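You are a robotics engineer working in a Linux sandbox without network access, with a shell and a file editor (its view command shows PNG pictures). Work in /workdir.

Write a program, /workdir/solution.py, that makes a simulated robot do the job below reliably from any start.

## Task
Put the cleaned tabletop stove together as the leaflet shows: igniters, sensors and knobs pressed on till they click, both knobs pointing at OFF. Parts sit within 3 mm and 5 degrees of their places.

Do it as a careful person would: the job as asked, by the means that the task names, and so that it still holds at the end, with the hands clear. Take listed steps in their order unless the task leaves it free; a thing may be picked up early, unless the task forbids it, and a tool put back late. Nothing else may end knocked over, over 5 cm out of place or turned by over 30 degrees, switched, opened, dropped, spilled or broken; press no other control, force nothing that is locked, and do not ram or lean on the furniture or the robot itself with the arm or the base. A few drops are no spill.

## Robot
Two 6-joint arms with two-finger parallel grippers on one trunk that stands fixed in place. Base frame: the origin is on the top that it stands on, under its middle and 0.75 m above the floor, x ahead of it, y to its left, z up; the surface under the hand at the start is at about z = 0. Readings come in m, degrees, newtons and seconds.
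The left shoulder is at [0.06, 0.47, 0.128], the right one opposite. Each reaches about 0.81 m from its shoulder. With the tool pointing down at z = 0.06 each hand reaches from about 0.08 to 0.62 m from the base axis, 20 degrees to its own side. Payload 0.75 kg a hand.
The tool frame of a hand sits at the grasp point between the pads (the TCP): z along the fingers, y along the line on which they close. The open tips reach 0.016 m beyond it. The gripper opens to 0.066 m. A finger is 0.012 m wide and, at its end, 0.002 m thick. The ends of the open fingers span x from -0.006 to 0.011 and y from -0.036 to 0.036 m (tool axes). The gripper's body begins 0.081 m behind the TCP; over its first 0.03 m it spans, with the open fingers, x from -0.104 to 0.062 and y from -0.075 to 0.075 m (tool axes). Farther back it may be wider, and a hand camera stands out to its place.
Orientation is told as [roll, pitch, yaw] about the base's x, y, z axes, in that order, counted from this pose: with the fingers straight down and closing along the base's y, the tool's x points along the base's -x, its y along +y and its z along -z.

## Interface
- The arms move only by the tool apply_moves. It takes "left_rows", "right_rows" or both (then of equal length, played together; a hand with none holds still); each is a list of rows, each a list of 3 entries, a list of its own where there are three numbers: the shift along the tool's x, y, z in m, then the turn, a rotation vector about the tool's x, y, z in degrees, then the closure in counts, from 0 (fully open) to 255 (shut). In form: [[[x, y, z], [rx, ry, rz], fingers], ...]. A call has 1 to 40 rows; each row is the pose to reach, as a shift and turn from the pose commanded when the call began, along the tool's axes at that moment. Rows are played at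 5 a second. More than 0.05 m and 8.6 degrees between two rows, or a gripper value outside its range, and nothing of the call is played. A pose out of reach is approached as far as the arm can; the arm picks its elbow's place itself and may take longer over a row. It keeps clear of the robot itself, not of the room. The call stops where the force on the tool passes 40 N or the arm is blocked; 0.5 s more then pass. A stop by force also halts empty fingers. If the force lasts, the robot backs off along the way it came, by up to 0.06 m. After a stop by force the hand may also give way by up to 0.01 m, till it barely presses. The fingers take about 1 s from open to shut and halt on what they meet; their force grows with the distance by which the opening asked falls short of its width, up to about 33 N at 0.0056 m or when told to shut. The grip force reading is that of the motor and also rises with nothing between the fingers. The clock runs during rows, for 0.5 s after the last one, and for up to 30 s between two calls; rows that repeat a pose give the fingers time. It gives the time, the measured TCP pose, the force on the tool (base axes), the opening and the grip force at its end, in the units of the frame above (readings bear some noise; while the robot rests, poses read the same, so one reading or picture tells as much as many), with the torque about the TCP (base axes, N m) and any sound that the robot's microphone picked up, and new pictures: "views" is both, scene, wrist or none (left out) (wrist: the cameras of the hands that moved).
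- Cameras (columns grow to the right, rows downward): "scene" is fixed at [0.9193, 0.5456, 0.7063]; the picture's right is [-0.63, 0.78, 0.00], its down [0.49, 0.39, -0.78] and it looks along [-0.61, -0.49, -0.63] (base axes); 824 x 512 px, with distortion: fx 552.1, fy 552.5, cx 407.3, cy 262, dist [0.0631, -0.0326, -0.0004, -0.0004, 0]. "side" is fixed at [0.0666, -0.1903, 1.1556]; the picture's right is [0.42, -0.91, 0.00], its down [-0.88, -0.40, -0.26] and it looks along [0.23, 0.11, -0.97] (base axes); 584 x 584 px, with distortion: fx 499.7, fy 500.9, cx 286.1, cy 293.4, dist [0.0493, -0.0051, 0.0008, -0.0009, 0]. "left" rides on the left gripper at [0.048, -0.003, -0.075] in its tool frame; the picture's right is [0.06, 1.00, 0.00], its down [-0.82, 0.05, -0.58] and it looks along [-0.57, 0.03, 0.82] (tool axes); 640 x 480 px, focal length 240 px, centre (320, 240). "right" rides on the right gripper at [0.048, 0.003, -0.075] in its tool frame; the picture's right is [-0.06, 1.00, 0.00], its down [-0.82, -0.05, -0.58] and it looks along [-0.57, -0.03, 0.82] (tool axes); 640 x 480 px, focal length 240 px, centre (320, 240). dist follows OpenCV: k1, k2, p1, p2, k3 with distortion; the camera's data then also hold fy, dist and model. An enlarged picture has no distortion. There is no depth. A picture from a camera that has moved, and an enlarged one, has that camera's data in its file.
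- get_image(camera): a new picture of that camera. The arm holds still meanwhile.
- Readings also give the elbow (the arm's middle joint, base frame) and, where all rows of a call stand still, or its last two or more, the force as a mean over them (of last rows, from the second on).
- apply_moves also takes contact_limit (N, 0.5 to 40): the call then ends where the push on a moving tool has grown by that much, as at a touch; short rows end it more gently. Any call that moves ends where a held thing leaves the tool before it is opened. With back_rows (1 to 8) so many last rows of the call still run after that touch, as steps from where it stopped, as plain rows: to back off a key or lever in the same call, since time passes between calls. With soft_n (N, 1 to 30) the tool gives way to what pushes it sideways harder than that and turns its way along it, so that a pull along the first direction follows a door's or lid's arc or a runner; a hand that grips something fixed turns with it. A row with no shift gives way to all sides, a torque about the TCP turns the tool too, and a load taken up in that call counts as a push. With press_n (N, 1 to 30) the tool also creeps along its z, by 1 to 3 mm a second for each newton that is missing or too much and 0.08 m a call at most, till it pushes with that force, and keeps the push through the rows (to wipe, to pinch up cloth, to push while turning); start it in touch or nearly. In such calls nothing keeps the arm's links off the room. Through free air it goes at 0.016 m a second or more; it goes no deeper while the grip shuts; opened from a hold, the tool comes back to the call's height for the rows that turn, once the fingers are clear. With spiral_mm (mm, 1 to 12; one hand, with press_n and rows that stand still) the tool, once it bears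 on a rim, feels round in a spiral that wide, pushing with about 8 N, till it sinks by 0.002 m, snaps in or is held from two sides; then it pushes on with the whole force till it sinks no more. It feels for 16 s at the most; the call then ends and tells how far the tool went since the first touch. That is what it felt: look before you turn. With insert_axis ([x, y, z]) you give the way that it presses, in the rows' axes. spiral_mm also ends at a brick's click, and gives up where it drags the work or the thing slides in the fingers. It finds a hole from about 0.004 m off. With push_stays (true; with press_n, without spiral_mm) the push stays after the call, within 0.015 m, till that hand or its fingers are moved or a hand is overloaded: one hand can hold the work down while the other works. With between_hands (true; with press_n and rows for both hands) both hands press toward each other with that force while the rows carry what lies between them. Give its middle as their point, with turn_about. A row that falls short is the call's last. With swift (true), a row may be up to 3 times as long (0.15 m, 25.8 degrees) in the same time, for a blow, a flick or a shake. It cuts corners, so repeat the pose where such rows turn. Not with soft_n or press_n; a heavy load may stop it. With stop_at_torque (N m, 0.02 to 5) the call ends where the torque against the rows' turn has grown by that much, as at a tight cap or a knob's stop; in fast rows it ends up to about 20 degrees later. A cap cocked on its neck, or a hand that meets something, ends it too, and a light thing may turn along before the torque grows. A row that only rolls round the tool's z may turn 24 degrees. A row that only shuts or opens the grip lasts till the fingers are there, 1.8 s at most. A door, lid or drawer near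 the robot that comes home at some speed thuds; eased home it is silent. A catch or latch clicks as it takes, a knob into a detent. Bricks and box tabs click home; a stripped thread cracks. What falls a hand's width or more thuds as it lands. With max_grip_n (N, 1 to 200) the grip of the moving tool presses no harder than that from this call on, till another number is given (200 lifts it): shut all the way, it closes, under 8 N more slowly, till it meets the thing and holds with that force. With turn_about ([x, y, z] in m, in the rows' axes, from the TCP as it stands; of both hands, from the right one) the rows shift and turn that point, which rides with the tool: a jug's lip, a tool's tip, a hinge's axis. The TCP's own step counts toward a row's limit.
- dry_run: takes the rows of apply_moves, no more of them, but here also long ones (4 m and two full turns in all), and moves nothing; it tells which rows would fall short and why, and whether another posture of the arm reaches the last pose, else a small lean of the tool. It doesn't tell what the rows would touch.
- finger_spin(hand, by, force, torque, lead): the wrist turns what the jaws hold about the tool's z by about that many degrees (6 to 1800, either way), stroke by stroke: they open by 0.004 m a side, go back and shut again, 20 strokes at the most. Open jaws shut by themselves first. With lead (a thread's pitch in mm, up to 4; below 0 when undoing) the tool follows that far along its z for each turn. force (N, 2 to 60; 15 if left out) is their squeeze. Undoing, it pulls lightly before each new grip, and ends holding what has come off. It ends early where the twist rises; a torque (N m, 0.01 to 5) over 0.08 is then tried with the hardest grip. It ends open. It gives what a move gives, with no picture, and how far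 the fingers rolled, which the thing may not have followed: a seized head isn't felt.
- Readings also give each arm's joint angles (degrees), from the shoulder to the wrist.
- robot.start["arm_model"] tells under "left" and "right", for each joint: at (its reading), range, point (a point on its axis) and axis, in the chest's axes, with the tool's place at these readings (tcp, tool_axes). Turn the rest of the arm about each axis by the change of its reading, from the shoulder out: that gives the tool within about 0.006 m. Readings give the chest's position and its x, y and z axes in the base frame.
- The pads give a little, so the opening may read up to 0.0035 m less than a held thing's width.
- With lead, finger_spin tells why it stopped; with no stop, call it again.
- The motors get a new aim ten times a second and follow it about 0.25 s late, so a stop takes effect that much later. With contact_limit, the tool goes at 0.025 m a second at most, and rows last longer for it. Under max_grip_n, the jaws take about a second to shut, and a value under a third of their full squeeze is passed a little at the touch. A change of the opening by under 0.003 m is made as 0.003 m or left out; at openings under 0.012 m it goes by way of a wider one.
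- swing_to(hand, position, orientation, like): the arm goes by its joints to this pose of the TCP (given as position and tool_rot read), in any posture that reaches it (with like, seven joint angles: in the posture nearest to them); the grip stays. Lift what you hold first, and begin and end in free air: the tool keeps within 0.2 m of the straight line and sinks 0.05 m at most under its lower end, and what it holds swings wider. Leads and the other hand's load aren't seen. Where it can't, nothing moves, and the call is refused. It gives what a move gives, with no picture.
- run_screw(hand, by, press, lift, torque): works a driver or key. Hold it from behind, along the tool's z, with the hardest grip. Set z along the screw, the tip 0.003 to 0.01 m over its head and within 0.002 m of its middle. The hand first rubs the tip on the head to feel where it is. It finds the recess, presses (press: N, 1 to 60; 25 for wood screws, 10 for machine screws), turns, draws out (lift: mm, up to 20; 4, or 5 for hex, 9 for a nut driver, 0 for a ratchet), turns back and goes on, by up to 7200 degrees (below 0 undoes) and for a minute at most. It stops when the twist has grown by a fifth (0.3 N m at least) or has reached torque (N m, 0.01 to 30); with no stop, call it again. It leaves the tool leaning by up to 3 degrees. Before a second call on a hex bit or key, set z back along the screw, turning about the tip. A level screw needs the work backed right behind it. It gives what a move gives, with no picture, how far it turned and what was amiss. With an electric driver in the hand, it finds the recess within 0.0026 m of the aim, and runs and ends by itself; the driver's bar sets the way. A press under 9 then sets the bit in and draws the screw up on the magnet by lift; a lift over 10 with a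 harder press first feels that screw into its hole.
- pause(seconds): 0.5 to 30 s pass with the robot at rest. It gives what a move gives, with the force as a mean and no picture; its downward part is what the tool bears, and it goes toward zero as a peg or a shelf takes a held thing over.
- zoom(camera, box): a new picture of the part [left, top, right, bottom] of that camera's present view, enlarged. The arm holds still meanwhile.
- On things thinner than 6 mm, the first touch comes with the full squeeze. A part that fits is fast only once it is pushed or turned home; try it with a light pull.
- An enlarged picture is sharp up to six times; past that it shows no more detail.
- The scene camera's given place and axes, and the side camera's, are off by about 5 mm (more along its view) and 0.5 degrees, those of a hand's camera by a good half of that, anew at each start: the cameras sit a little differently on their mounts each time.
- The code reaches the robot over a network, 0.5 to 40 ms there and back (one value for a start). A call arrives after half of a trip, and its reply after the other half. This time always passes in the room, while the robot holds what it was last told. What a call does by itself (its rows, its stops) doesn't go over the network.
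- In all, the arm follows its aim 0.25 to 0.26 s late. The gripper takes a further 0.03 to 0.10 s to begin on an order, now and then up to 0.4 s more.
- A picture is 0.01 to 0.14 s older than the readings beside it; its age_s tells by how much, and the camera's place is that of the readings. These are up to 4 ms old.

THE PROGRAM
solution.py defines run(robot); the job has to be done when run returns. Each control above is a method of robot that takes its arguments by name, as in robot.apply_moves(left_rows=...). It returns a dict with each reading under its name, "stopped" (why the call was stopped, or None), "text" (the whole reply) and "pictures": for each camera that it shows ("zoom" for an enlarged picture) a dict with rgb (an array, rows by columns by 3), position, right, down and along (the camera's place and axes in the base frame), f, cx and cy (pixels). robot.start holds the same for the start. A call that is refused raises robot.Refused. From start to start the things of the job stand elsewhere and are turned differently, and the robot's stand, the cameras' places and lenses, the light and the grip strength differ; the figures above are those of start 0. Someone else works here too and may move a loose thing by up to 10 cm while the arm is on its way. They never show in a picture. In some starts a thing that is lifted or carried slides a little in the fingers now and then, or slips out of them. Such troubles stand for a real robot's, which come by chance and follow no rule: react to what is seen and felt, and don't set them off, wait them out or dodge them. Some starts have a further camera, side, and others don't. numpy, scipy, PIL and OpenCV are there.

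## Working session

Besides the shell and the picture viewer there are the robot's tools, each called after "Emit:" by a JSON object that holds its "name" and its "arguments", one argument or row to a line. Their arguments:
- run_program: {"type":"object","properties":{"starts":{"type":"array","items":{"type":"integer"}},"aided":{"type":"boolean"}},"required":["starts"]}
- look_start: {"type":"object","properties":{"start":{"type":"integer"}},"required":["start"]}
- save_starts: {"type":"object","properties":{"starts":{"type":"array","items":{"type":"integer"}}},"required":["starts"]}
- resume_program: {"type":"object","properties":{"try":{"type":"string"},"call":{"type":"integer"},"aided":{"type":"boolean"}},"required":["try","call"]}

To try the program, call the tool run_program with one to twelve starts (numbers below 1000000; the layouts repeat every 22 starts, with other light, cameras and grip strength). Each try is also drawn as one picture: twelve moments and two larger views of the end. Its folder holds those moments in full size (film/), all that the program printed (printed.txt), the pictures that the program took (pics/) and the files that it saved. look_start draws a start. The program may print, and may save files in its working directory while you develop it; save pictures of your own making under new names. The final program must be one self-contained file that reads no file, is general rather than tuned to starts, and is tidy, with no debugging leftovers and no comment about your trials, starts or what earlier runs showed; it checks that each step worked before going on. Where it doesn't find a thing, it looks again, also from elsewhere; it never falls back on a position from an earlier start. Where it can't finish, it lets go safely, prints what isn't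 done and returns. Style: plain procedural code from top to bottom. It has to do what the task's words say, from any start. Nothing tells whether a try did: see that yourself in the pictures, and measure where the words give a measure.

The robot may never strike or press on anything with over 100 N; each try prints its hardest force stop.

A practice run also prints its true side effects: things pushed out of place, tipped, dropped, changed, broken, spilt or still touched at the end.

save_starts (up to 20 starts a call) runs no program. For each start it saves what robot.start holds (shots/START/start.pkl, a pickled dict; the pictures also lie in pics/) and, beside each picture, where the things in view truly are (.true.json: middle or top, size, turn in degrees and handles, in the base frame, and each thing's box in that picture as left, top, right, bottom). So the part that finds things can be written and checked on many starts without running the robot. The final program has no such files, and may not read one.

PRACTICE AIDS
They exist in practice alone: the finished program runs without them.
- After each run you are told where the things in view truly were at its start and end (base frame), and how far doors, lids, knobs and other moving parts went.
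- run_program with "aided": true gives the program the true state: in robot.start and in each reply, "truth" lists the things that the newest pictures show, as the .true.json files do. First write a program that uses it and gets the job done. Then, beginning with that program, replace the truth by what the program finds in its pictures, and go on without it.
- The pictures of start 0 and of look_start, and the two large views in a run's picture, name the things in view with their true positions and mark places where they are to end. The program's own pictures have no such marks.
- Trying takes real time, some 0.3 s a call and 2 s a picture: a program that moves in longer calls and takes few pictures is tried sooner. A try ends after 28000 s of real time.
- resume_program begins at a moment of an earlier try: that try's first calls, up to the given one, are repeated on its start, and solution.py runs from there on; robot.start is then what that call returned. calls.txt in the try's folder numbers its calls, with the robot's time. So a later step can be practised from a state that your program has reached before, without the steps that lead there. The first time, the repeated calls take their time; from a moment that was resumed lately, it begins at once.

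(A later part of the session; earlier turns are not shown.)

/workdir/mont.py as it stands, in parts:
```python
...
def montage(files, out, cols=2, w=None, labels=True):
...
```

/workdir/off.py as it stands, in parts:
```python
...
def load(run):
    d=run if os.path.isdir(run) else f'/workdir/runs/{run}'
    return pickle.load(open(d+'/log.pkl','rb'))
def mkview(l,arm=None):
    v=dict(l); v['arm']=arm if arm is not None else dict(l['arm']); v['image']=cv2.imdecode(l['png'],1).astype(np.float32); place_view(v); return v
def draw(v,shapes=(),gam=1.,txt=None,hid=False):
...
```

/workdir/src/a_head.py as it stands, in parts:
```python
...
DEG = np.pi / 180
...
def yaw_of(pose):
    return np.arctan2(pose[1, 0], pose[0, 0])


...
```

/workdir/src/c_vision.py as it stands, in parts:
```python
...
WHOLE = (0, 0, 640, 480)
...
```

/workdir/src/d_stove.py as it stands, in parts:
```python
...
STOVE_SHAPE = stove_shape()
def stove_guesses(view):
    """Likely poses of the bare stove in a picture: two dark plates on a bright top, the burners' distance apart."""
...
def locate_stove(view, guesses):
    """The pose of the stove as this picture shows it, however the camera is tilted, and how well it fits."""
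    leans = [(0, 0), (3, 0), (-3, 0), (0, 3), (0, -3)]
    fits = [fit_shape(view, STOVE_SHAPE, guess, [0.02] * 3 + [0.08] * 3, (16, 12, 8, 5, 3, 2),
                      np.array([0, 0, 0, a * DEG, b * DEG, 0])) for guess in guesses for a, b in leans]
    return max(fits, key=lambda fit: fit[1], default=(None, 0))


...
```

```bash
cd /workdir && cat src/c_vision.py src/d_stove.py
```

```text
# ---------------------------------------------------------------- pictures and outlines

WHOLE = (0, 0, 640, 480)
FOCAL = 240.3
BRIGHTER, DARKER, WARMER, LESS_RED = (0.33, 0.33, 0.33), (-0.33, -0.33, -0.33), (0.8, 0.5, -0.7), (-1, 0.3, 0.9)


def rings(*profile, at=(0, 0), count=72):
    """Points on level circles, each given as (radius, height) in mm."""
    angles = np.arange(count) * 2 * np.pi / count
    return MM * np.vstack([np.c_[at[0] + r * np.cos(angles), at[1] + r * np.sin(angles), np.full(count, z)]
                           for r, z in profile])


def block(xs, ys, zs):
    """The corners of a box, given in mm."""
    return MM * np.array(list(itertools.product(xs, ys, zs)), float)


def finger(sign, gap):
    """The corners of one finger in the hand's frame."""
    corners = np.vstack([block((-5.2, 5.2), (0, 1.4), (0,)), block((-30, 24), (5.5, 29), (-68,))])
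    return (corners + [0, gap / 2, 0]) * [1, sign, 1]


def camera_pose(picture):
    pose = pose_of(picture["position"])
    pose[:3, :3] = Rotation.from_matrix(np.array([picture["right"], picture["down"], picture["along"]]).T).as_matrix()
    return pose


def look(arm, box=WHOLE):
    """A picture of the hand's camera, with where that camera truly is and what the fingers hide in it."""
    robot, name = arm["robot"], arm["name"]
    reply = robot.get_image(camera=name) if box == WHOLE else robot.zoom(camera=name, box=list(box))
    picture = next(iter(reply["pictures"].values()))
    view = dict(arm=arm, image=picture["rgb"].astype(np.float32), f=picture["f"], gap=arm["gap"],
                centre=np.array([picture["cx"], picture["cy"]]),
                joints=tcp_joints(arm, camera_pose(picture) @ inverse(arm["told_mount"])))
    place_view(view)
    return view


def place_view(view):
    view["hand"] = hand_at(view["arm"], view["joints"])
    view["camera"] = view["hand"] @ inverse(TCP_TO_TIPS) @ view["arm"]["mount"]
    view["hidden"] = covered(view, [moved(view["hand"], finger(sign, view["gap"])) for sign in (-1, 1)], 3)


def project(view, points, camera=None):
    camera = view["camera"] if camera is None else camera
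    local = (points - camera[:3, 3]) @ camera[:3, :3]
    return view["centre"] + view["f"] * local[..., :2] / np.maximum(local[..., 2:], 1e-3)


def covered(view, solids, margin):
    """The pixels that convex solids cover, widened by a margin in pixels of the whole picture."""
    mask = np.zeros(view["image"].shape[:2], np.uint8)
    for solid in solids:
        hull = cv2.convexHull(np.clip(project(view, solid), -9999, 9999).astype(np.int32))
        cv2.fillConvexPoly(mask, hull, 1)
        cv2.polylines(mask, [hull], True, 1, 1 + int(2 * margin * view["f"] / FOCAL))
    return mask > 0


def in_sight(view, pixels):
    rows, columns = view["hidden"].shape
    inside = (pixels > 3).all(-1) & (pixels < [columns - 3, rows - 3]).all(-1)
    spots = np.where(inside[..., None], pixels, 0).astype(int)
    return inside & ~view["hidden"][spots[..., 1], spots[..., 0]]


def outline(view, solid, pose, spacing=4):
    """Points along the visible outline of a convex solid, in its own frame, their pixels and the outward normals."""
    rays = moved(pose, solid) - view["camera"][:3, 3]
    flat = rays[:, :2] / np.maximum(-rays[:, 2:], 5 * MM)
    corners = solid[cv2.convexHull(flat.astype(np.float32), returnPoints=False)[:, 0]]
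    corners = np.vstack([corners, corners[:1]])
    along = np.r_[0, np.cumsum(np.linalg.norm(np.diff(corners, axis=0), axis=1))]
    count = np.clip(along[-1] * view["f"] / np.linalg.norm(rays.mean(0)) / spacing, 16, 300)
    steps = (np.arange(int(count)) + 0.5) * along[-1] / int(count)
    points, ahead = (np.stack([np.interp(s, along, c) for c in corners.T], 1) for s in (steps, steps + 1e-5))
    pixels = project(view, moved(pose, points))
    normals = unit(project(view, moved(pose, ahead)) - pixels)[:, ::-1] * [-1, 1]
    seen = in_sight(view, pixels)
    return points[seen], pixels[seen], normals[seen]


def sample(image, pixels):
    pixels = (pixels - 0.5).astype(np.float32)
    return cv2.remap(image, pixels[..., 0], pixels[..., 1], cv2.INTER_LINEAR, borderMode=cv2.BORDER_REPLICATE)


def find_edges(view, pixels, normals, reach, change):
    """How far along each normal the nearest strong edge lies, and whether there is one.

    change weighs the colours by how they grow outward across the edge; with None, any change counts.
    """
    steps = np.arange(-reach - 3, reach + 3.01, 0.5)
    lines = pixels[:, None] + steps[:, None] * normals[:, None]
    across = (normals[:, ::-1] * [1, -1])[:, None]
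    colours = sum(sample(view["image"], lines + k * across) for k in (-1, 0, 1)) / 3
    slope = 2 * gaussian_filter1d(colours, 2, axis=1, order=1)[:, 6:-6]
    strength = np.linalg.norm(slope, axis=2) / np.sqrt(3) if change is None else slope @ np.array(change)
    steps = steps[6:-6]
    best = np.argmax(strength * np.exp(-0.5 * (steps / reach) ** 2), axis=1)
    inner = np.clip(best, 1, len(steps) - 2)
    a, b, c = (strength[np.arange(len(best)), inner + k] for k in (-1, 0, 1))
    shift = steps[inner] + 0.25 * np.clip((a - c) / np.minimum(a - 2 * b + c, -1e-6), -2, 2)
    return shift, (best == inner) & (b > 2.5)


def match_edges(view, shape, pose, reach):
    """For a shape, a list of (solid, change): its outline points, the edges found for them, the normals,
    and how many points were in sight."""
    found, total = [(np.zeros((0, 3)), np.zeros((0, 2)), np.zeros((0, 2)))], 0
    for solid, change in shape:
        points, pixels, normals = outline(view, solid, pose)
        if len(points):
            size = np.ptp(project(view, moved(pose, solid)), axis=0).max()
            shift, ok = find_edges(view, pixels, normals, max(min(reach, size / 3), 2), change)
            found.append((points[ok], (pixels + shift[:, None] * normals)[ok], normals[ok]))
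            total += len(points)
    return tuple(np.concatenate(column) for column in zip(*found)) + (total,)


def misfit(view, match, pose, camera=None):
    return ((project(view, moved(pose, match[0]), camera) - match[1]) * match[2]).sum(1)


def fit_shape(view, shape, guess, spread, reaches=(8, 5, 3, 2), start=None):
    """Fits a shape's outlines to a picture; spread tells how far it may shift and turn along its own axes.

    Returns the pose and the share of the outline that then lies on an edge.
    """
    x = np.zeros(6) if start is None else start
    for reach in reaches:
        match = match_edges(view, shape, guess @ pose_of(x[:3], x[3:]), reach)
        x = best_fit(lambda y: misfit(view, match, guess @ pose_of(y[:3], y[3:])) / (reach / 4), spread, x, 2)
    pose = guess @ pose_of(x[:3], x[3:])
    return pose, (np.abs(misfit(view, match, pose)) < 1).sum() / max(match[3], 30)


def top_view(view, corner, size, height, grain):
    """The picture laid on a level plane, with x down the rows and y along them, and where it shows that plane."""
    x, y = (corner[k] + grain * np.arange(int(size[k] / grain)) for k in (0, 1))
    pixels = project(view, np.stack(np.broadcast_arrays(x[:, None], y[None, :], height), -1))
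    return sample(view["image"], pixels), in_sight(view, pixels)


def edge_field(image, seen, floor=2.0):
    """The edges of a picture as complex numbers of twice their angle, near one in size where they are clear."""
    smooth = cv2.GaussianBlur(image, (0, 0), 1.0)
    slope = (cv2.Sobel(smooth, -1, 0, 1) + 1j * cv2.Sobel(smooth, -1, 1, 0)) / 8
    return (slope ** 2).mean(2) / ((np.abs(slope) ** 2).mean(2) + floor ** 2) * seen


def circle_score(field, radius):
    """For each pixel, how much of a circle of this radius round it runs along edges."""
    steps = np.arange(-int(radius) - 3, int(radius) + 4)
    offset = steps[:, None] + 1j * steps[None, :]
    weight = np.exp(-0.5 * (np.abs(offset) - radius) ** 2)
    kernel = weight / weight.sum() * np.exp(2j * np.angle(offset))
    return sum(cv2.filter2D(part(field).astype(np.float32), -1, part(kernel).astype(np.float32),
                            borderType=cv2.BORDER_CONSTANT) for part in (np.real, np.imag))


# ---------------------------------------------------------------- the stove

# The stove's frame lies on its top, midway between the burners, with x from the knobs to the burners.
STOVE_TOP = 57.7 * MM
BURNER_Y = 92.0
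VALVE_X = -118.0
PIN = (-25.8, 28.1)
PLATE_TOP = 4.8


def stove_shape():
    corners = block((-143.2, 83.8), (-181, 181), (-46, -4))
    ball = unit(np.array(list(itertools.product((-1, -0.4, 0, 0.4, 1), repeat=3))))
    shape = [((corners[:, None] + 4 * MM * ball).reshape(-1, 3), DARKER)]
    for y in (BURNER_Y, -BURNER_Y):
        shape += [(rings((45.85, 0), (45.85, 3.8), (44.85, PLATE_TOP), at=(0, y)), WARMER),
                  (rings((6.8, PLATE_TOP), at=(PIN[0], y - PIN[1])), LESS_RED),
                  (rings((6.8, PLATE_TOP), at=(PIN[0], y + PIN[1])), DARKER),
                  (rings((11.6, 21.5), at=(0, y)), BRIGHTER),
                  (rings((8, 0), (8, 6.8), (7, 7.8), at=(VALVE_X, y)), WARMER)]
    return shape


STOVE_SHAPE = stove_shape()


def stove_guesses(view):
    """Likely poses of the bare stove in a picture: two dark plates on a bright top, the burners' distance apart."""
    corner, grain = np.array([0.15, -0.5]), 3 * MM
    image, seen = top_view(view, corner, (0.55, 0.9), STOVE_TOP + PLATE_TOP * MM, grain)
    warmth = (image @ np.array(WARMER, np.float32)) * seen
    steps = np.arange(-24, 25)
    distance = np.hypot(steps[:, None], steps[None, :]) * grain
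    inner, outer = (cv2.filter2D(warmth, -1, zone / zone.sum()) for zone in
                    (distance < 0.04, (distance > 0.05) & (distance < 0.066)))
    score = cv2.GaussianBlur((outer - inner) * (1 + circle_score(edge_field(image, seen), 0.046 / grain)), (0, 0), 1)
    peaks = np.argwhere((score == cv2.dilate(score, np.ones((15, 15)))) & (score > 0) & seen)
    peaks = sorted(peaks, key=lambda peak: -score[tuple(peak)])[:8]
    guesses = []
    for a, b in itertools.permutations(peaks, 2):
        across = (a - b) * grain
        if abs(np.hypot(*across) - 2 * BURNER_Y * MM) < 0.03 and across[1] > abs(across[0]):
            guesses.append(pose_of((*(corner + (a + b) / 2 * grain), STOVE_TOP), (0, 0, np.arctan2(-across[0], across[1]))))
    return guesses[:4]


def locate_stove(view, guesses):
    """The pose of the stove as this picture shows it, however the camera is tilted, and how well it fits."""
    leans = [(0, 0), (3, 0), (-3, 0), (0, 3), (0, -3)]
    fits = [fit_shape(view, STOVE_SHAPE, guess, [0.02] * 3 + [0.08] * 3, (16, 12, 8, 5, 3, 2),
                      np.array([0, 0, 0, a * DEG, b * DEG, 0])) for guess in guesses for a, b in leans]
    return max(fits, key=lambda fit: fit[1], default=(None, 0))


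def viewing_pose(arm, target, distance, roll=0.0, lean=0.0, sideways=0.0):
    """A pose that shows the target above the fingertips, leaning outward by as much as the reach calls for."""
    towards = np.asarray(target) - arm["shoulder"]
    bearing = np.arctan2(towards[1], towards[0])
    for extra in sorted(np.arange(-40, 61, 4) * DEG, key=abs):
        hand = hand_pose(target, bearing, -lean - extra, sideways) @ spin(-roll)
        hand = hand @ pose_of((0.15 * distance - 0.044, 0, 0.0915 - distance))
        if reachable(arm, hand):
            return hand
    raise Trouble("no place to look from")
```

```bash
cd /workdir && cat src/dev.py src/exp1.py mk.sh off.py mont.py
```

```text
# ================= development harness =================
import pickle as _pickle, time as _time
LOG=dict(views=[],moves=[],notes=[]); TAG=['']
_look=look; _take=take_readings
def _armstate(arm): return {k:(v.copy() if hasattr(v,'copy') else v) for k,v in arm.items() if k not in('robot','reply','load')}
def look(arm,box=WHOLE):
    import inspect
    v=_look(arm,box)
    ok,jpg=cv2.imencode('.png',v['image'].astype(np.uint8))
    LOG['views'].append(dict(tag=TAG[0],caller=inspect.stack()[1].function,png=jpg,arm=_armstate(arm),box=box,nmove=len(LOG['moves']),truth=_TR[0],**{k:v[k] for k in('f','gap','centre','joints')}))
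    v['id']=len(LOG['views'])-1
    return v
def take_readings(arm,reply):
    _take(arm,reply)
    LOG['moves'].append(dict(tag=TAG[0],name=arm['name'],joints=arm['joints'],aim=arm.get('aim'),known=arm.get('aim_known'),offsets=arm['offsets'],reply={k:v for k,v in reply.items() if k not in('pictures','truth','text','arm_model')}))
_TR=[None]
class _Spy:
    def __init__(s,r): s._r=r; s.start=r.start; s.Refused=r.Refused
    def __getattr__(s,n):
        f=getattr(s._r,n)
        def g(**kw):
            r=f(**kw)
            if r.get('truth'): _TR[0]=r['truth']
            return r
        return g
_run=run
def run(robot):
    np.set_printoptions(precision=4,suppress=True,linewidth=200)
    LOG['truth0']=robot.start.get('truth')
    try: _run(_Spy(robot))
    finally: _pickle.dump(LOG,open('log.pkl','wb'))
ZOOM2=(160,0,480,240)
def run(robot):
    arms=[new_arm(robot,n) for n in('left','right')]
    for arm in arms: swing(arm,hand_pose((.26,.5*arm['side'],.22)))
    for arm in arms:
        s=arm['side']
        TAG[0]='first'
        follow(arm,arc(arm,hand_at(arm),viewing_pose(arm,(.41,-.09,STOVE_TOP),.30,40*DEG*s,25*DEG)),2)
        v=look(arm); look(arm,ZOOM2)
        stove,sc=locate_stove(v,stove_guesses(v)); print(arm['name'],sc,stove[:3,3],turn_of(stove)/DEG)
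        TAG[0]='cal'
        for (x,y),d,roll,lean,side in (((-.05,0),.25,120,10,0),((-.05,.06),.19,60,5,20),((0,0),.24,0,30,0),((-.05,.09),.17,0,0,-20),((-.05,.06),.2,-70,10,-15),((-.08,0),.24,-130,10,10)):
            follow(arm,arc(arm,hand_at(arm),viewing_pose(arm,moved(stove,(x,y*s,0)),d,roll*DEG*s,lean*DEG,side*DEG*s)),2)
            look(arm); look(arm,ZOOM2)
        TAG[0]='survey'
        for x,y in ((.2,-.08+.1*s),(.2,.22*s-.05),(.22,.4*s-.05),(.36,.55*s-.05),(.38,.38*s-.05),(.5,.35*s-.05)):
            follow(arm,arc(arm,hand_at(arm),viewing_pose(arm,(x,y,0),.33,0,0)),2)
            look(arm)
        follow(arm,arc(arm,hand_at(arm),hand_pose((.26,.5*s,.22))))
#!/bin/bash
# usage: mk.sh files... ; builds solution.py with the harness
cd /workdir/src; cat "$@" dev.py > ../solution.py; python3 -m py_compile ../solution.py
"""offline helpers: loads the sources and logs"""
import pickle,sys,glob,os,numpy as np,cv2,mont
np.set_printoptions(precision=4,suppress=True,linewidth=200)
for _f in sorted(glob.glob('/workdir/src/[a-z]_*.py')): exec(compile(open(_f).read(),_f,'exec'))
def load(run):
    d=run if os.path.isdir(run) else f'/workdir/runs/{run}'
    return pickle.load(open(d+'/log.pkl','rb'))
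def mkview(l,arm=None):
    v=dict(l); v['arm']=arm if arm is not None else dict(l['arm']); v['image']=cv2.imdecode(l['png'],1).astype(np.float32); place_view(v); return v
def draw(v,shapes=(),gam=1.,txt=None,hid=False):
    im=(255*(v['image'][:,:,::-1]/255)**gam).astype(np.uint8).copy()
    if hid:
        c,_=cv2.findContours(v['hidden'].astype(np.uint8),cv2.RETR_LIST,cv2.CHAIN_APPROX_NONE); cv2.drawContours(im,c,-1,(0,255,255),1)
    for k,(shape,pose) in enumerate(shapes):
        for sol in shape:
            P,px,n=outline(v,sol[0],pose,5)
            for p in px: cv2.circle(im,tuple(((p-.5)*16).astype(int)),12,[(0,255,0),(255,0,255),(255,255,0),(0,0,255)][k%4],-1,cv2.LINE_AA,4)
    if txt: cv2.putText(im,txt,(4,20),0,.6,(0,255,0),2)
    return im
import sys, cv2, numpy as np
def montage(files, out, cols=2, w=None, labels=True):
    ims=[cv2.imread(f) if isinstance(f,str) else f for f in files]
    if w: ims=[cv2.resize(i,(w,int(i.shape[0]*w/i.shape[1])),interpolation=cv2.INTER_AREA if w<i.shape[1] else cv2.INTER_CUBIC) for i in ims]
    H=max(i.shape[0] for i in ims); W=max(i.shape[1] for i in ims)
    rows=(len(ims)+cols-1)//cols
    M=np.zeros((rows*H,cols*W,3),np.uint8)
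    for k,i in enumerate(ims):
        r,c=divmod(k,cols); M[r*H:r*H+i.shape[0],c*W:c*W+i.shape[1]]=i
        if labels and isinstance(files[k],str): cv2.putText(M,'/'.join(files[k].replace('/pics','').split('/')[-2:])[-28:],(c*W+3,r*H+14),0,0.45,(0,255,0),1)
    cv2.imwrite(out,M)
if __name__=='__main__':
    montage(sys.argv[4:],sys.argv[1],int(sys.argv[2]),int(sys.argv[3]) or None)
```

Emit:
{"name": "run_program", "arguments": {
  "starts": [0,16,17],
  "aided": true
}}

```text
start 0: the program ran to its end; ended at 96 s after 70 calls; force stops 0; side effects: none; picture: runs/013_start0/film.png
truly, at the start (base frame, m): drip ring middle [0.502, 0.245, 0.008], turned -85.0 degrees; large burner base middle [0.244, 0.388, 0.014], turned -118.0 degrees; large flame ring middle [0.341, 0.398, 0.008], turned -87.0 degrees; large burner cap middle [0.323, 0.48, 0.007], turned -78.0 degrees; pan support middle [0.268, 0.241, 0.034], turned -89.0 degrees; knob bezel middle [0.122, 0.071, 0.004], turned -58.0 degrees; drip ring middle [0.527, -0.347, 0.008], turned -93.0 degrees; small burner base middle [0.277, -0.49, 0.014], turned -106.0 degrees; small flame ring middle [0.357, -0.485, 0.008], turned -74.0 degrees; small burner cap middle [0.443, -0.473, 0.007], turned -85.0 degrees; pan support middle [0.205, -0.351, 0.034], turned -95.0 degrees; knob bezel middle [0.325, -0.337, 0.004], turned -101.0 degrees; igniter middle [0.183, -0.075, 0.017], turned -176.0 degrees; flame sensor middle [0.186, 0.012, 0.017], turned -143.0 degrees; stove knob middle [0.213, 0.071, 0.013], turned -121.0 degrees; igniter middle [0.246, -0.048, 0.017], turned -175.0 degrees
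truly, at the end (base frame, m): drip ring middle [0.502, 0.245, 0.008], turned -85.0 degrees; large burner base middle [0.244, 0.388, 0.014], turned -118.0 degrees; large flame ring middle [0.341, 0.398, 0.008], turned -87.0 degrees; large burner cap middle [0.323, 0.48, 0.007], turned -78.0 degrees; pan support middle [0.268, 0.241, 0.034], turned -89.0 degrees; knob bezel middle [0.122, 0.071, 0.004], turned -58.0 degrees; drip ring middle [0.527, -0.347, 0.008], turned -93.0 degrees; small burner base middle [0.277, -0.49, 0.014], turned -106.0 degrees; small flame ring middle [0.357, -0.485, 0.008], turned -74.0 degrees; small burner cap middle [0.443, -0.473, 0.007], turned -85.0 degrees; pan support middle [0.205, -0.351, 0.034], turned -95.0 degrees; knob bezel middle [0.325, -0.337, 0.004], turned -101.0 degrees; igniter middle [0.183, -0.075, 0.017], turned -176.0 degrees; flame sensor middle [0.186, 0.012, 0.017], turned -143.0 degrees; stove knob middle [0.213, 0.071, 0.013], turned -121.0 degrees; igniter middle [0.246, -0.048, 0.017], turned -175.0 degrees
left 0.946524064171123 [ 0.4231 -0.0423  0.0545] [1.6318 0.5019 2.0311]
right 0.9156626506024096 [ 0.4219 -0.0458  0.064 ] [ 1.4981 -0.1305  2.2076]

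start 16: the program ran to its end; ended at 98 s after 70 calls; force stops 0; side effects: none; picture: runs/013_start16/film.png
truly, at the start (base frame, m): drip ring middle [0.417, 0.188, 0.008], turned -88.0 degrees; large burner base middle [0.186, 0.317, 0.014], turned -91.0 degrees; large flame ring middle [0.293, 0.315, 0.008], turned -102.0 degrees; large burner cap middle [0.235, 0.41, 0.007], turned -75.0 degrees; pan support middle [0.213, 0.193, 0.034], turned -90.0 degrees; knob bezel middle [0.083, 0.042, 0.004], turned -98.0 degrees; drip ring middle [0.415, -0.393, 0.008], turned -90.0 degrees; small burner base middle [0.215, -0.516, 0.014], turned -116.0 degrees; small flame ring middle [0.298, -0.52, 0.008], turned -120.0 degrees; small burner cap middle [0.376, -0.509, 0.007], turned -87.0 degrees; pan support middle [0.245, -0.393, 0.034], turned -90.0 degrees; knob bezel middle [0.125, -0.277, 0.004], turned -80.0 degrees; igniter middle [0.184, -0.007, 0.017], turned -149.0 degrees; flame sensor middle [0.178, -0.045, 0.017], turned -178.0 degrees; stove knob middle [0.125, -0.028, 0.013], turned -117.0 degrees; igniter middle [0.153, -0.095, 0.017], turned 152.0 degrees
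truly, at the end (base frame, m): drip ring middle [0.417, 0.188, 0.008], turned -88.0 degrees; large burner base middle [0.186, 0.317, 0.014], turned -91.0 degrees; large flame ring middle [0.293, 0.315, 0.008], turned -102.0 degrees; large burner cap middle [0.235, 0.41, 0.007], turned -75.0 degrees; pan support middle [0.213, 0.193, 0.034], turned -90.0 degrees; knob bezel middle [0.083, 0.042, 0.004], turned -98.0 degrees; drip ring middle [0.415, -0.393, 0.008], turned -90.0 degrees; small burner base middle [0.215, -0.516, 0.014], turned -116.0 degrees; small flame ring middle [0.298, -0.52, 0.008], turned -120.0 degrees; small burner cap middle [0.376, -0.509, 0.007], turned -87.0 degrees; pan support middle [0.245, -0.393, 0.034], turned -90.0 degrees; knob bezel middle [0.125, -0.277, 0.004], turned -80.0 degrees; igniter middle [0.184, -0.007, 0.017], turned -149.0 degrees; flame sensor middle [0.178, -0.045, 0.017], turned -178.0 degrees; stove knob middle [0.125, -0.028, 0.013], turned -117.0 degrees; igniter middle [0.153, -0.095, 0.017], turned 152.0 degrees
left 0.8686567164179104 [ 0.3772 -0.0922  0.056 ] [0.967  0.9753 1.8775]
right 0.8480243161094225 [ 0.3971 -0.1183  0.0569] [-4.7042 -5.9095  4.4458]

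start 17: the program crashed; ended at 14 s after 8 calls; force stops 0; side effects: none; picture: runs/013_start17/film.png
truly, at the start (base frame, m): drip ring middle [0.409, 0.251, 0.008], turned -88.0 degrees; large burner base middle [0.105, 0.248, 0.014], turned -125.0 degrees; large flame ring middle [0.277, 0.37, 0.008], turned -94.0 degrees; large burner cap middle [0.242, 0.475, 0.007], turned -94.0 degrees; pan support middle [0.245, 0.233, 0.034], turned -90.0 degrees; knob bezel middle [0.121, 0.145, 0.004], turned -94.0 degrees; drip ring middle [0.46, -0.345, 0.008], turned -90.0 degrees; small burner base middle [0.265, -0.505, 0.014], turned -101.0 degrees; small flame ring middle [0.368, -0.469, 0.008], turned -97.0 degrees; small burner cap middle [0.482, -0.462, 0.007], turned -105.0 degrees; pan support middle [0.225, -0.356, 0.034], turned -83.0 degrees; knob bezel middle [0.074, -0.142, 0.004], turned -119.0 degrees; igniter middle [0.189, -0.002, 0.017], turned -163.0 degrees; flame sensor middle [0.126, -0.004, 0.017], turned -147.0 degrees; stove knob middle [0.188, 0.055, 0.013], turned -115.0 degrees; igniter middle [0.187, -0.045, 0.017], turned 174.0 degrees
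truly, at the end (base frame, m): drip ring middle [0.409, 0.251, 0.008], turned -88.0 degrees; large burner base middle [0.105, 0.248, 0.014], turned -125.0 degrees; large flame ring middle [0.277, 0.37, 0.008], turned -94.0 degrees; large burner cap middle [0.242, 0.475, 0.007], turned -94.0 degrees; pan support middle [0.245, 0.233, 0.034], turned -90.0 degrees; knob bezel middle [0.121, 0.145, 0.004], turned -94.0 degrees; drip ring middle [0.46, -0.345, 0.008], turned -90.0 degrees; small burner base middle [0.265, -0.505, 0.014], turned -101.0 degrees; small flame ring middle [0.368, -0.469, 0.008], turned -97.0 degrees; small burner cap middle [0.482, -0.462, 0.007], turned -105.0 degrees; pan support middle [0.225, -0.356, 0.034], turned -83.0 degrees; knob bezel middle [0.074, -0.142, 0.004], turned -119.0 degrees; igniter middle [0.189, -0.002, 0.017], turned -163.0 degrees; flame sensor middle [0.126, -0.004, 0.017], turned -147.0 degrees; stove knob middle [0.188, 0.055, 0.013], turned -115.0 degrees; igniter middle [0.187, -0.045, 0.017], turned 174.0 degrees
left 0.29260450160771706 [ 0.3544 -0.2275  0.0594] [ -1.6816   4.7719 -10.9702]
Traceback (most recent call last):
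  File "solution.py", line 519, in run
    try: _run(_Spy(robot))
         ~~~~^^^^^^^^^^^^^
  File "solution.py", line 481, in run
    follow(arm,arc(arm,hand_at(arm),viewing_pose(arm,moved(stove,(x,y*s,0)),d,roll*DEG*s,lean*DEG,side*DEG*s)),2)
                                    ~~~~~~~~~~~~^^^^^^^^^^^^^^^^^^^^^^^^^^^^^^^^^^^^^^^^^^^^^^^^^^^^^^^^^^^^^
  File "solution.py", line 466, in viewing_pose
    raise Trouble("no place to look from")
<run_path>.Trouble: no place to look from
```

```bash
cd /workdir && cat > tmp/v1.py <<'E'
import sys; sys.path.insert(0,'/workdir')
from off import *
ims=[]
for r in ('013_start0','013_start16','013_start17'):
    L=load(r)
    for l in L['views']:
        if l['tag']=='first' and l['box']==WHOLE:
            v=mkview(l); g=stove_guesses(v); print(r,l['arm']['name'],[ (x[:2,3],yaw_of(x)/DEG) for x in g])
            p,sc=locate_stove(v,g)
            ims.append(draw(v,[(STOVE_SHAPE,p)],txt='%s %.2f'%(r,sc),hid=True))
mont.montage(ims,'tmp/a.png',2)
E
python3 tmp/v1.py
```

```text
013_start0 left [(array([ 0.378, -0.224]), np.float64(-25.82099197418928)), (array([ 0.4215, -0.0425]), np.float64(0.9710219310791665)), (array([ 0.567, -0.245]), np.float64(17.241459398939973))]
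013_start0 right [(array([ 0.426 , -0.0455]), np.float64(1.8183029644518336))]
013_start16 left [(array([ 0.3855, -0.0935]), np.float64(-5.013113755035807)), (array([ 0.441 , -0.0965]), np.float64(28.47420361007437))]
013_start16 right [(array([ 0.393 , -0.1235]), np.float64(5.806726905531579)), (array([0.4185, 0.064 ]), np.float64(-19.212671817185626)), (array([0.372 , 0.0685]), np.float64(6.613460482314756))]
013_start17 left [(array([ 0.351, -0.224]), np.float64(-11.309932474020215)), (array([ 0.468 , -0.2795]), np.float64(-35.059426966886974)), (array([ 0.492 , -0.2765]), np.float64(-23.574706201912615))]
```

View /workdir/tmp/a.png

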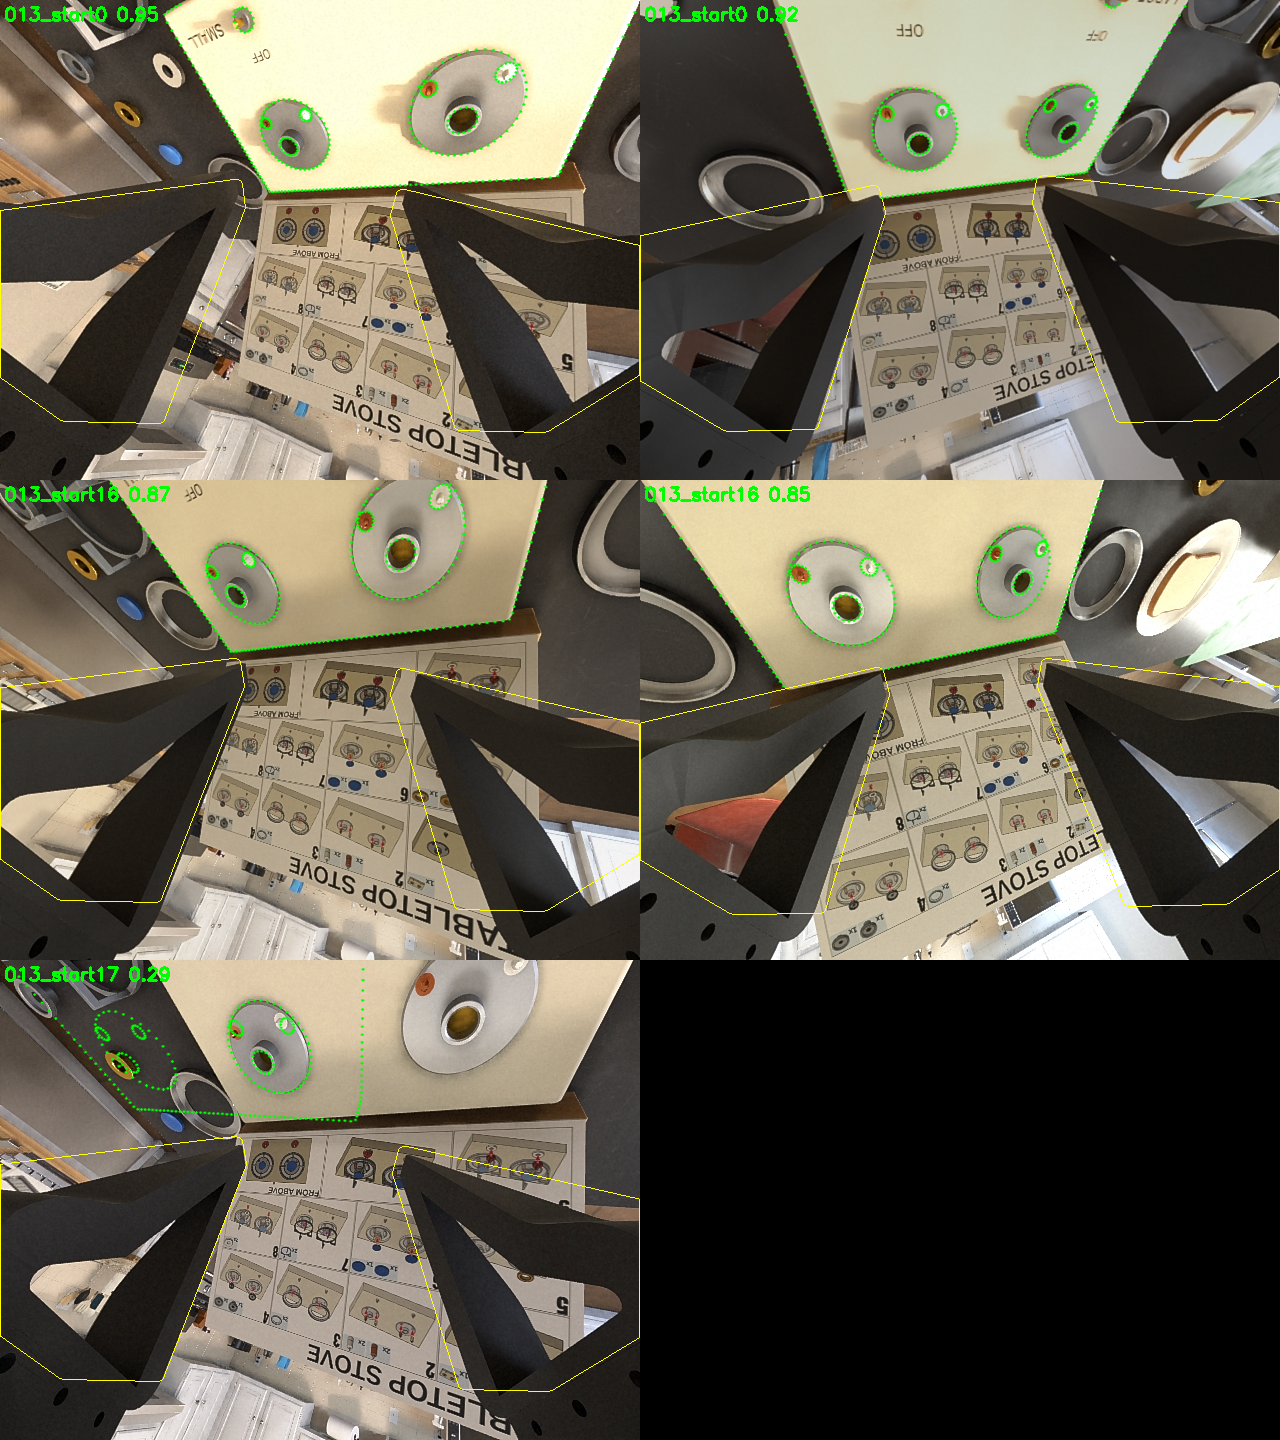

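```bash
cd /workdir && cat > tmp/v2.py <<'E'
import sys; sys.path.insert(0,'/workdir')
from off import *
ims=[]
for r,k in (('013_start0',0),('013_start16',1),('013_start17',0)):
    L=load(r)
    l=[l for l in L['views'] if l['tag']=='first' and l['box']==WHOLE][k]
    im=draw(mkview(l))[170:480,160:620][::-1,::-1]
    ims.append(cv2.resize(im,None,fx=2,fy=2,interpolation=cv2.INTER_CUBIC))
mont.montage(ims,'tmp/a.png',2)
E
python3 tmp/v2.py; ls runs; ls runs/002*/pics | head -30
```

```text
002_start0
003_start0
004_start0
005_start0
006_start0
007_start0
008_start0
009_start0
010_start0
010_start11
011_start0
012_start0
013_start0
013_start16
013_start17
000_left.json
000_left.png
000_right.json
000_right.png
000_scene.json
000_scene.png
000_side.json
000_side.png
001_zoom.json
001_zoom.png
002_zoom.json
002_zoom.png
003_zoom.json
003_zoom.png
004_zoom.json
004_zoom.png
005_zoom.json
005_zoom.png
006_zoom.json
006_zoom.png
007_zoom.json
007_zoom.png
008_zoom.json
008_zoom.png
```

View /workdir/tmp/a.png

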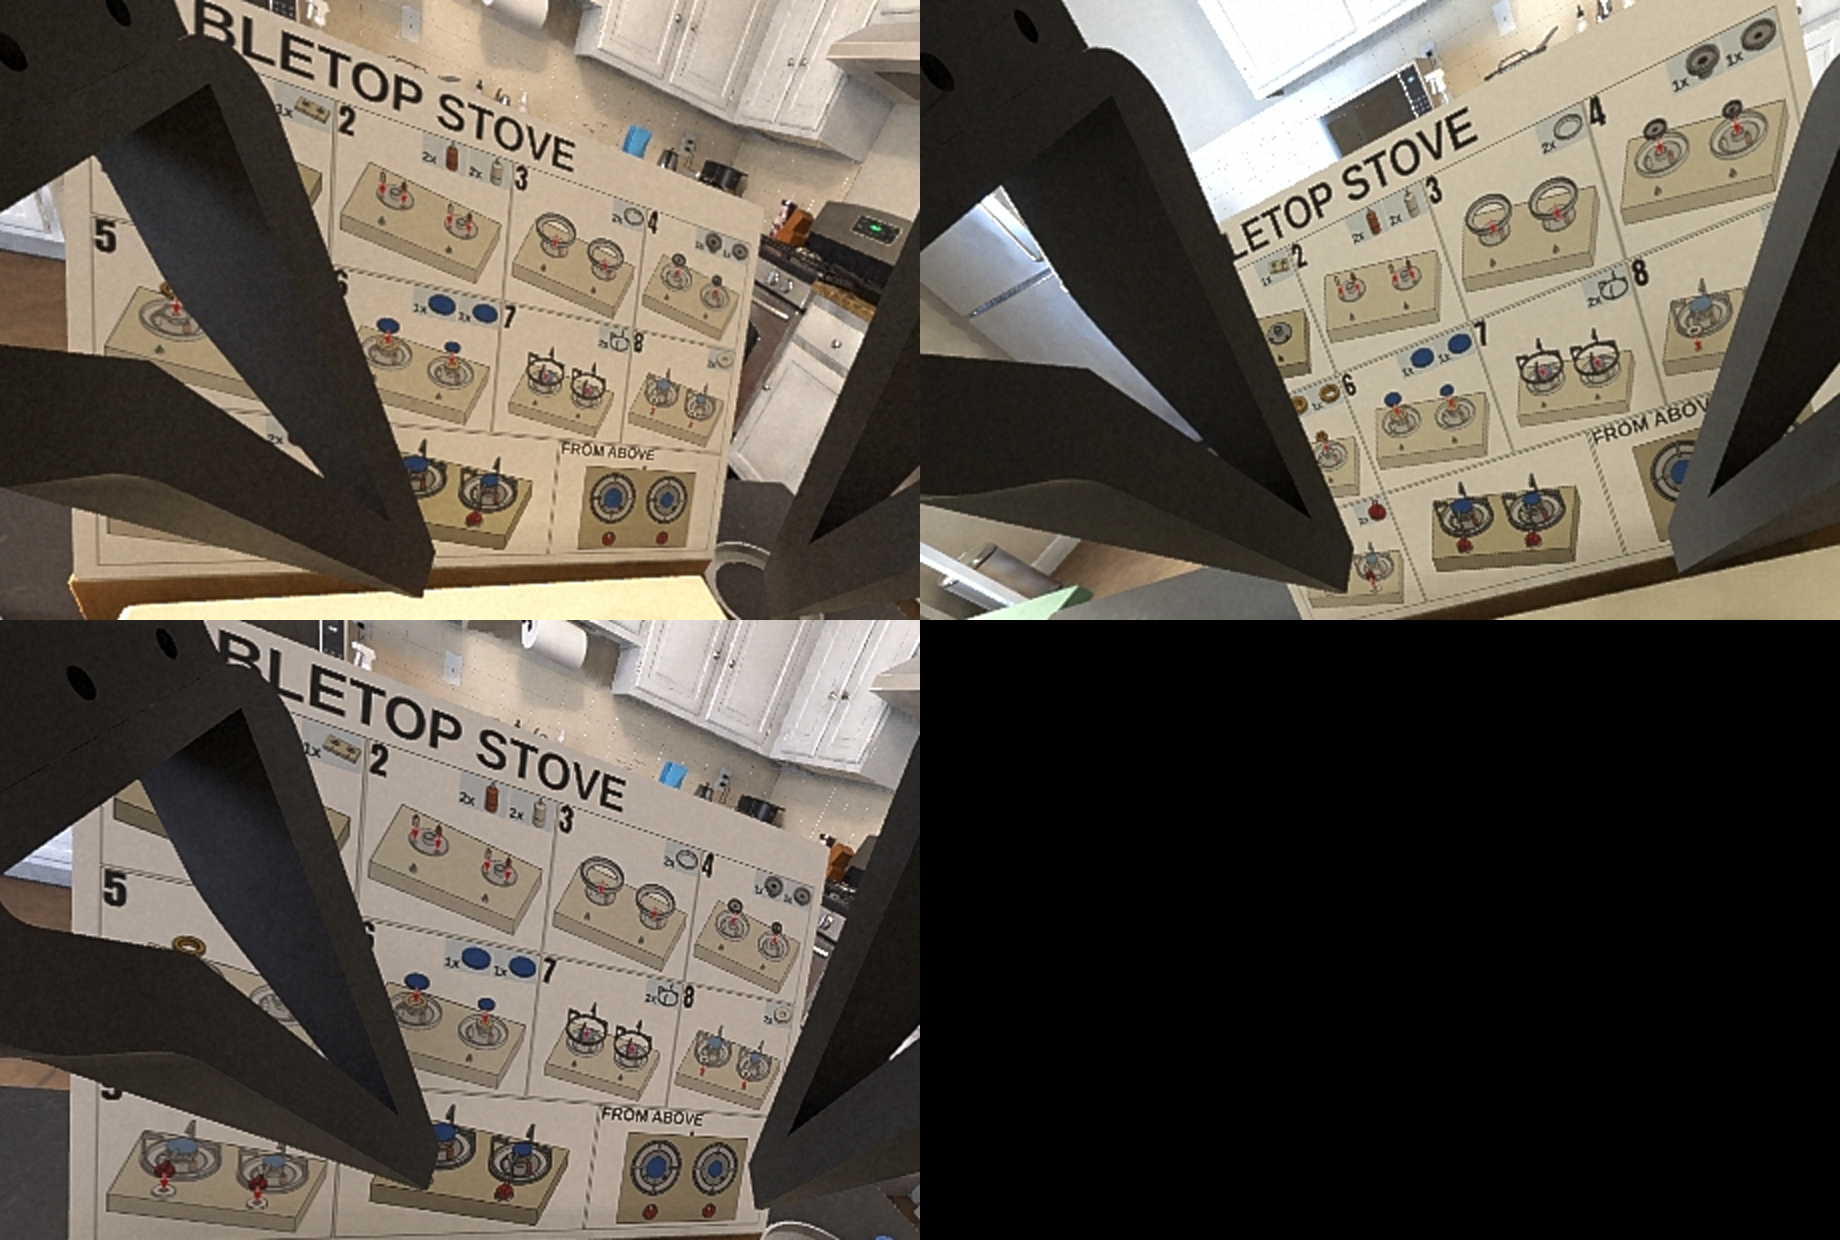

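```bash
cd /workdir && cat > tmp/v3.py <<'E'
import sys; sys.path.insert(0,'/workdir')
from off import *
r=sys.argv[1]; tag=sys.argv[2]
L=load(r)
ims=[draw(mkview(l),txt=str(i)) for i,l in enumerate(L['views']) if l['tag']==tag and l['box']==WHOLE]
mont.montage(ims,'tmp/a.png',4,480)
E
python3 tmp/v3.py 013_start16 cal; cp tmp/a.png tmp/b.png; python3 tmp/v3.py 013_start16 survey
```

```text
(no output)
```

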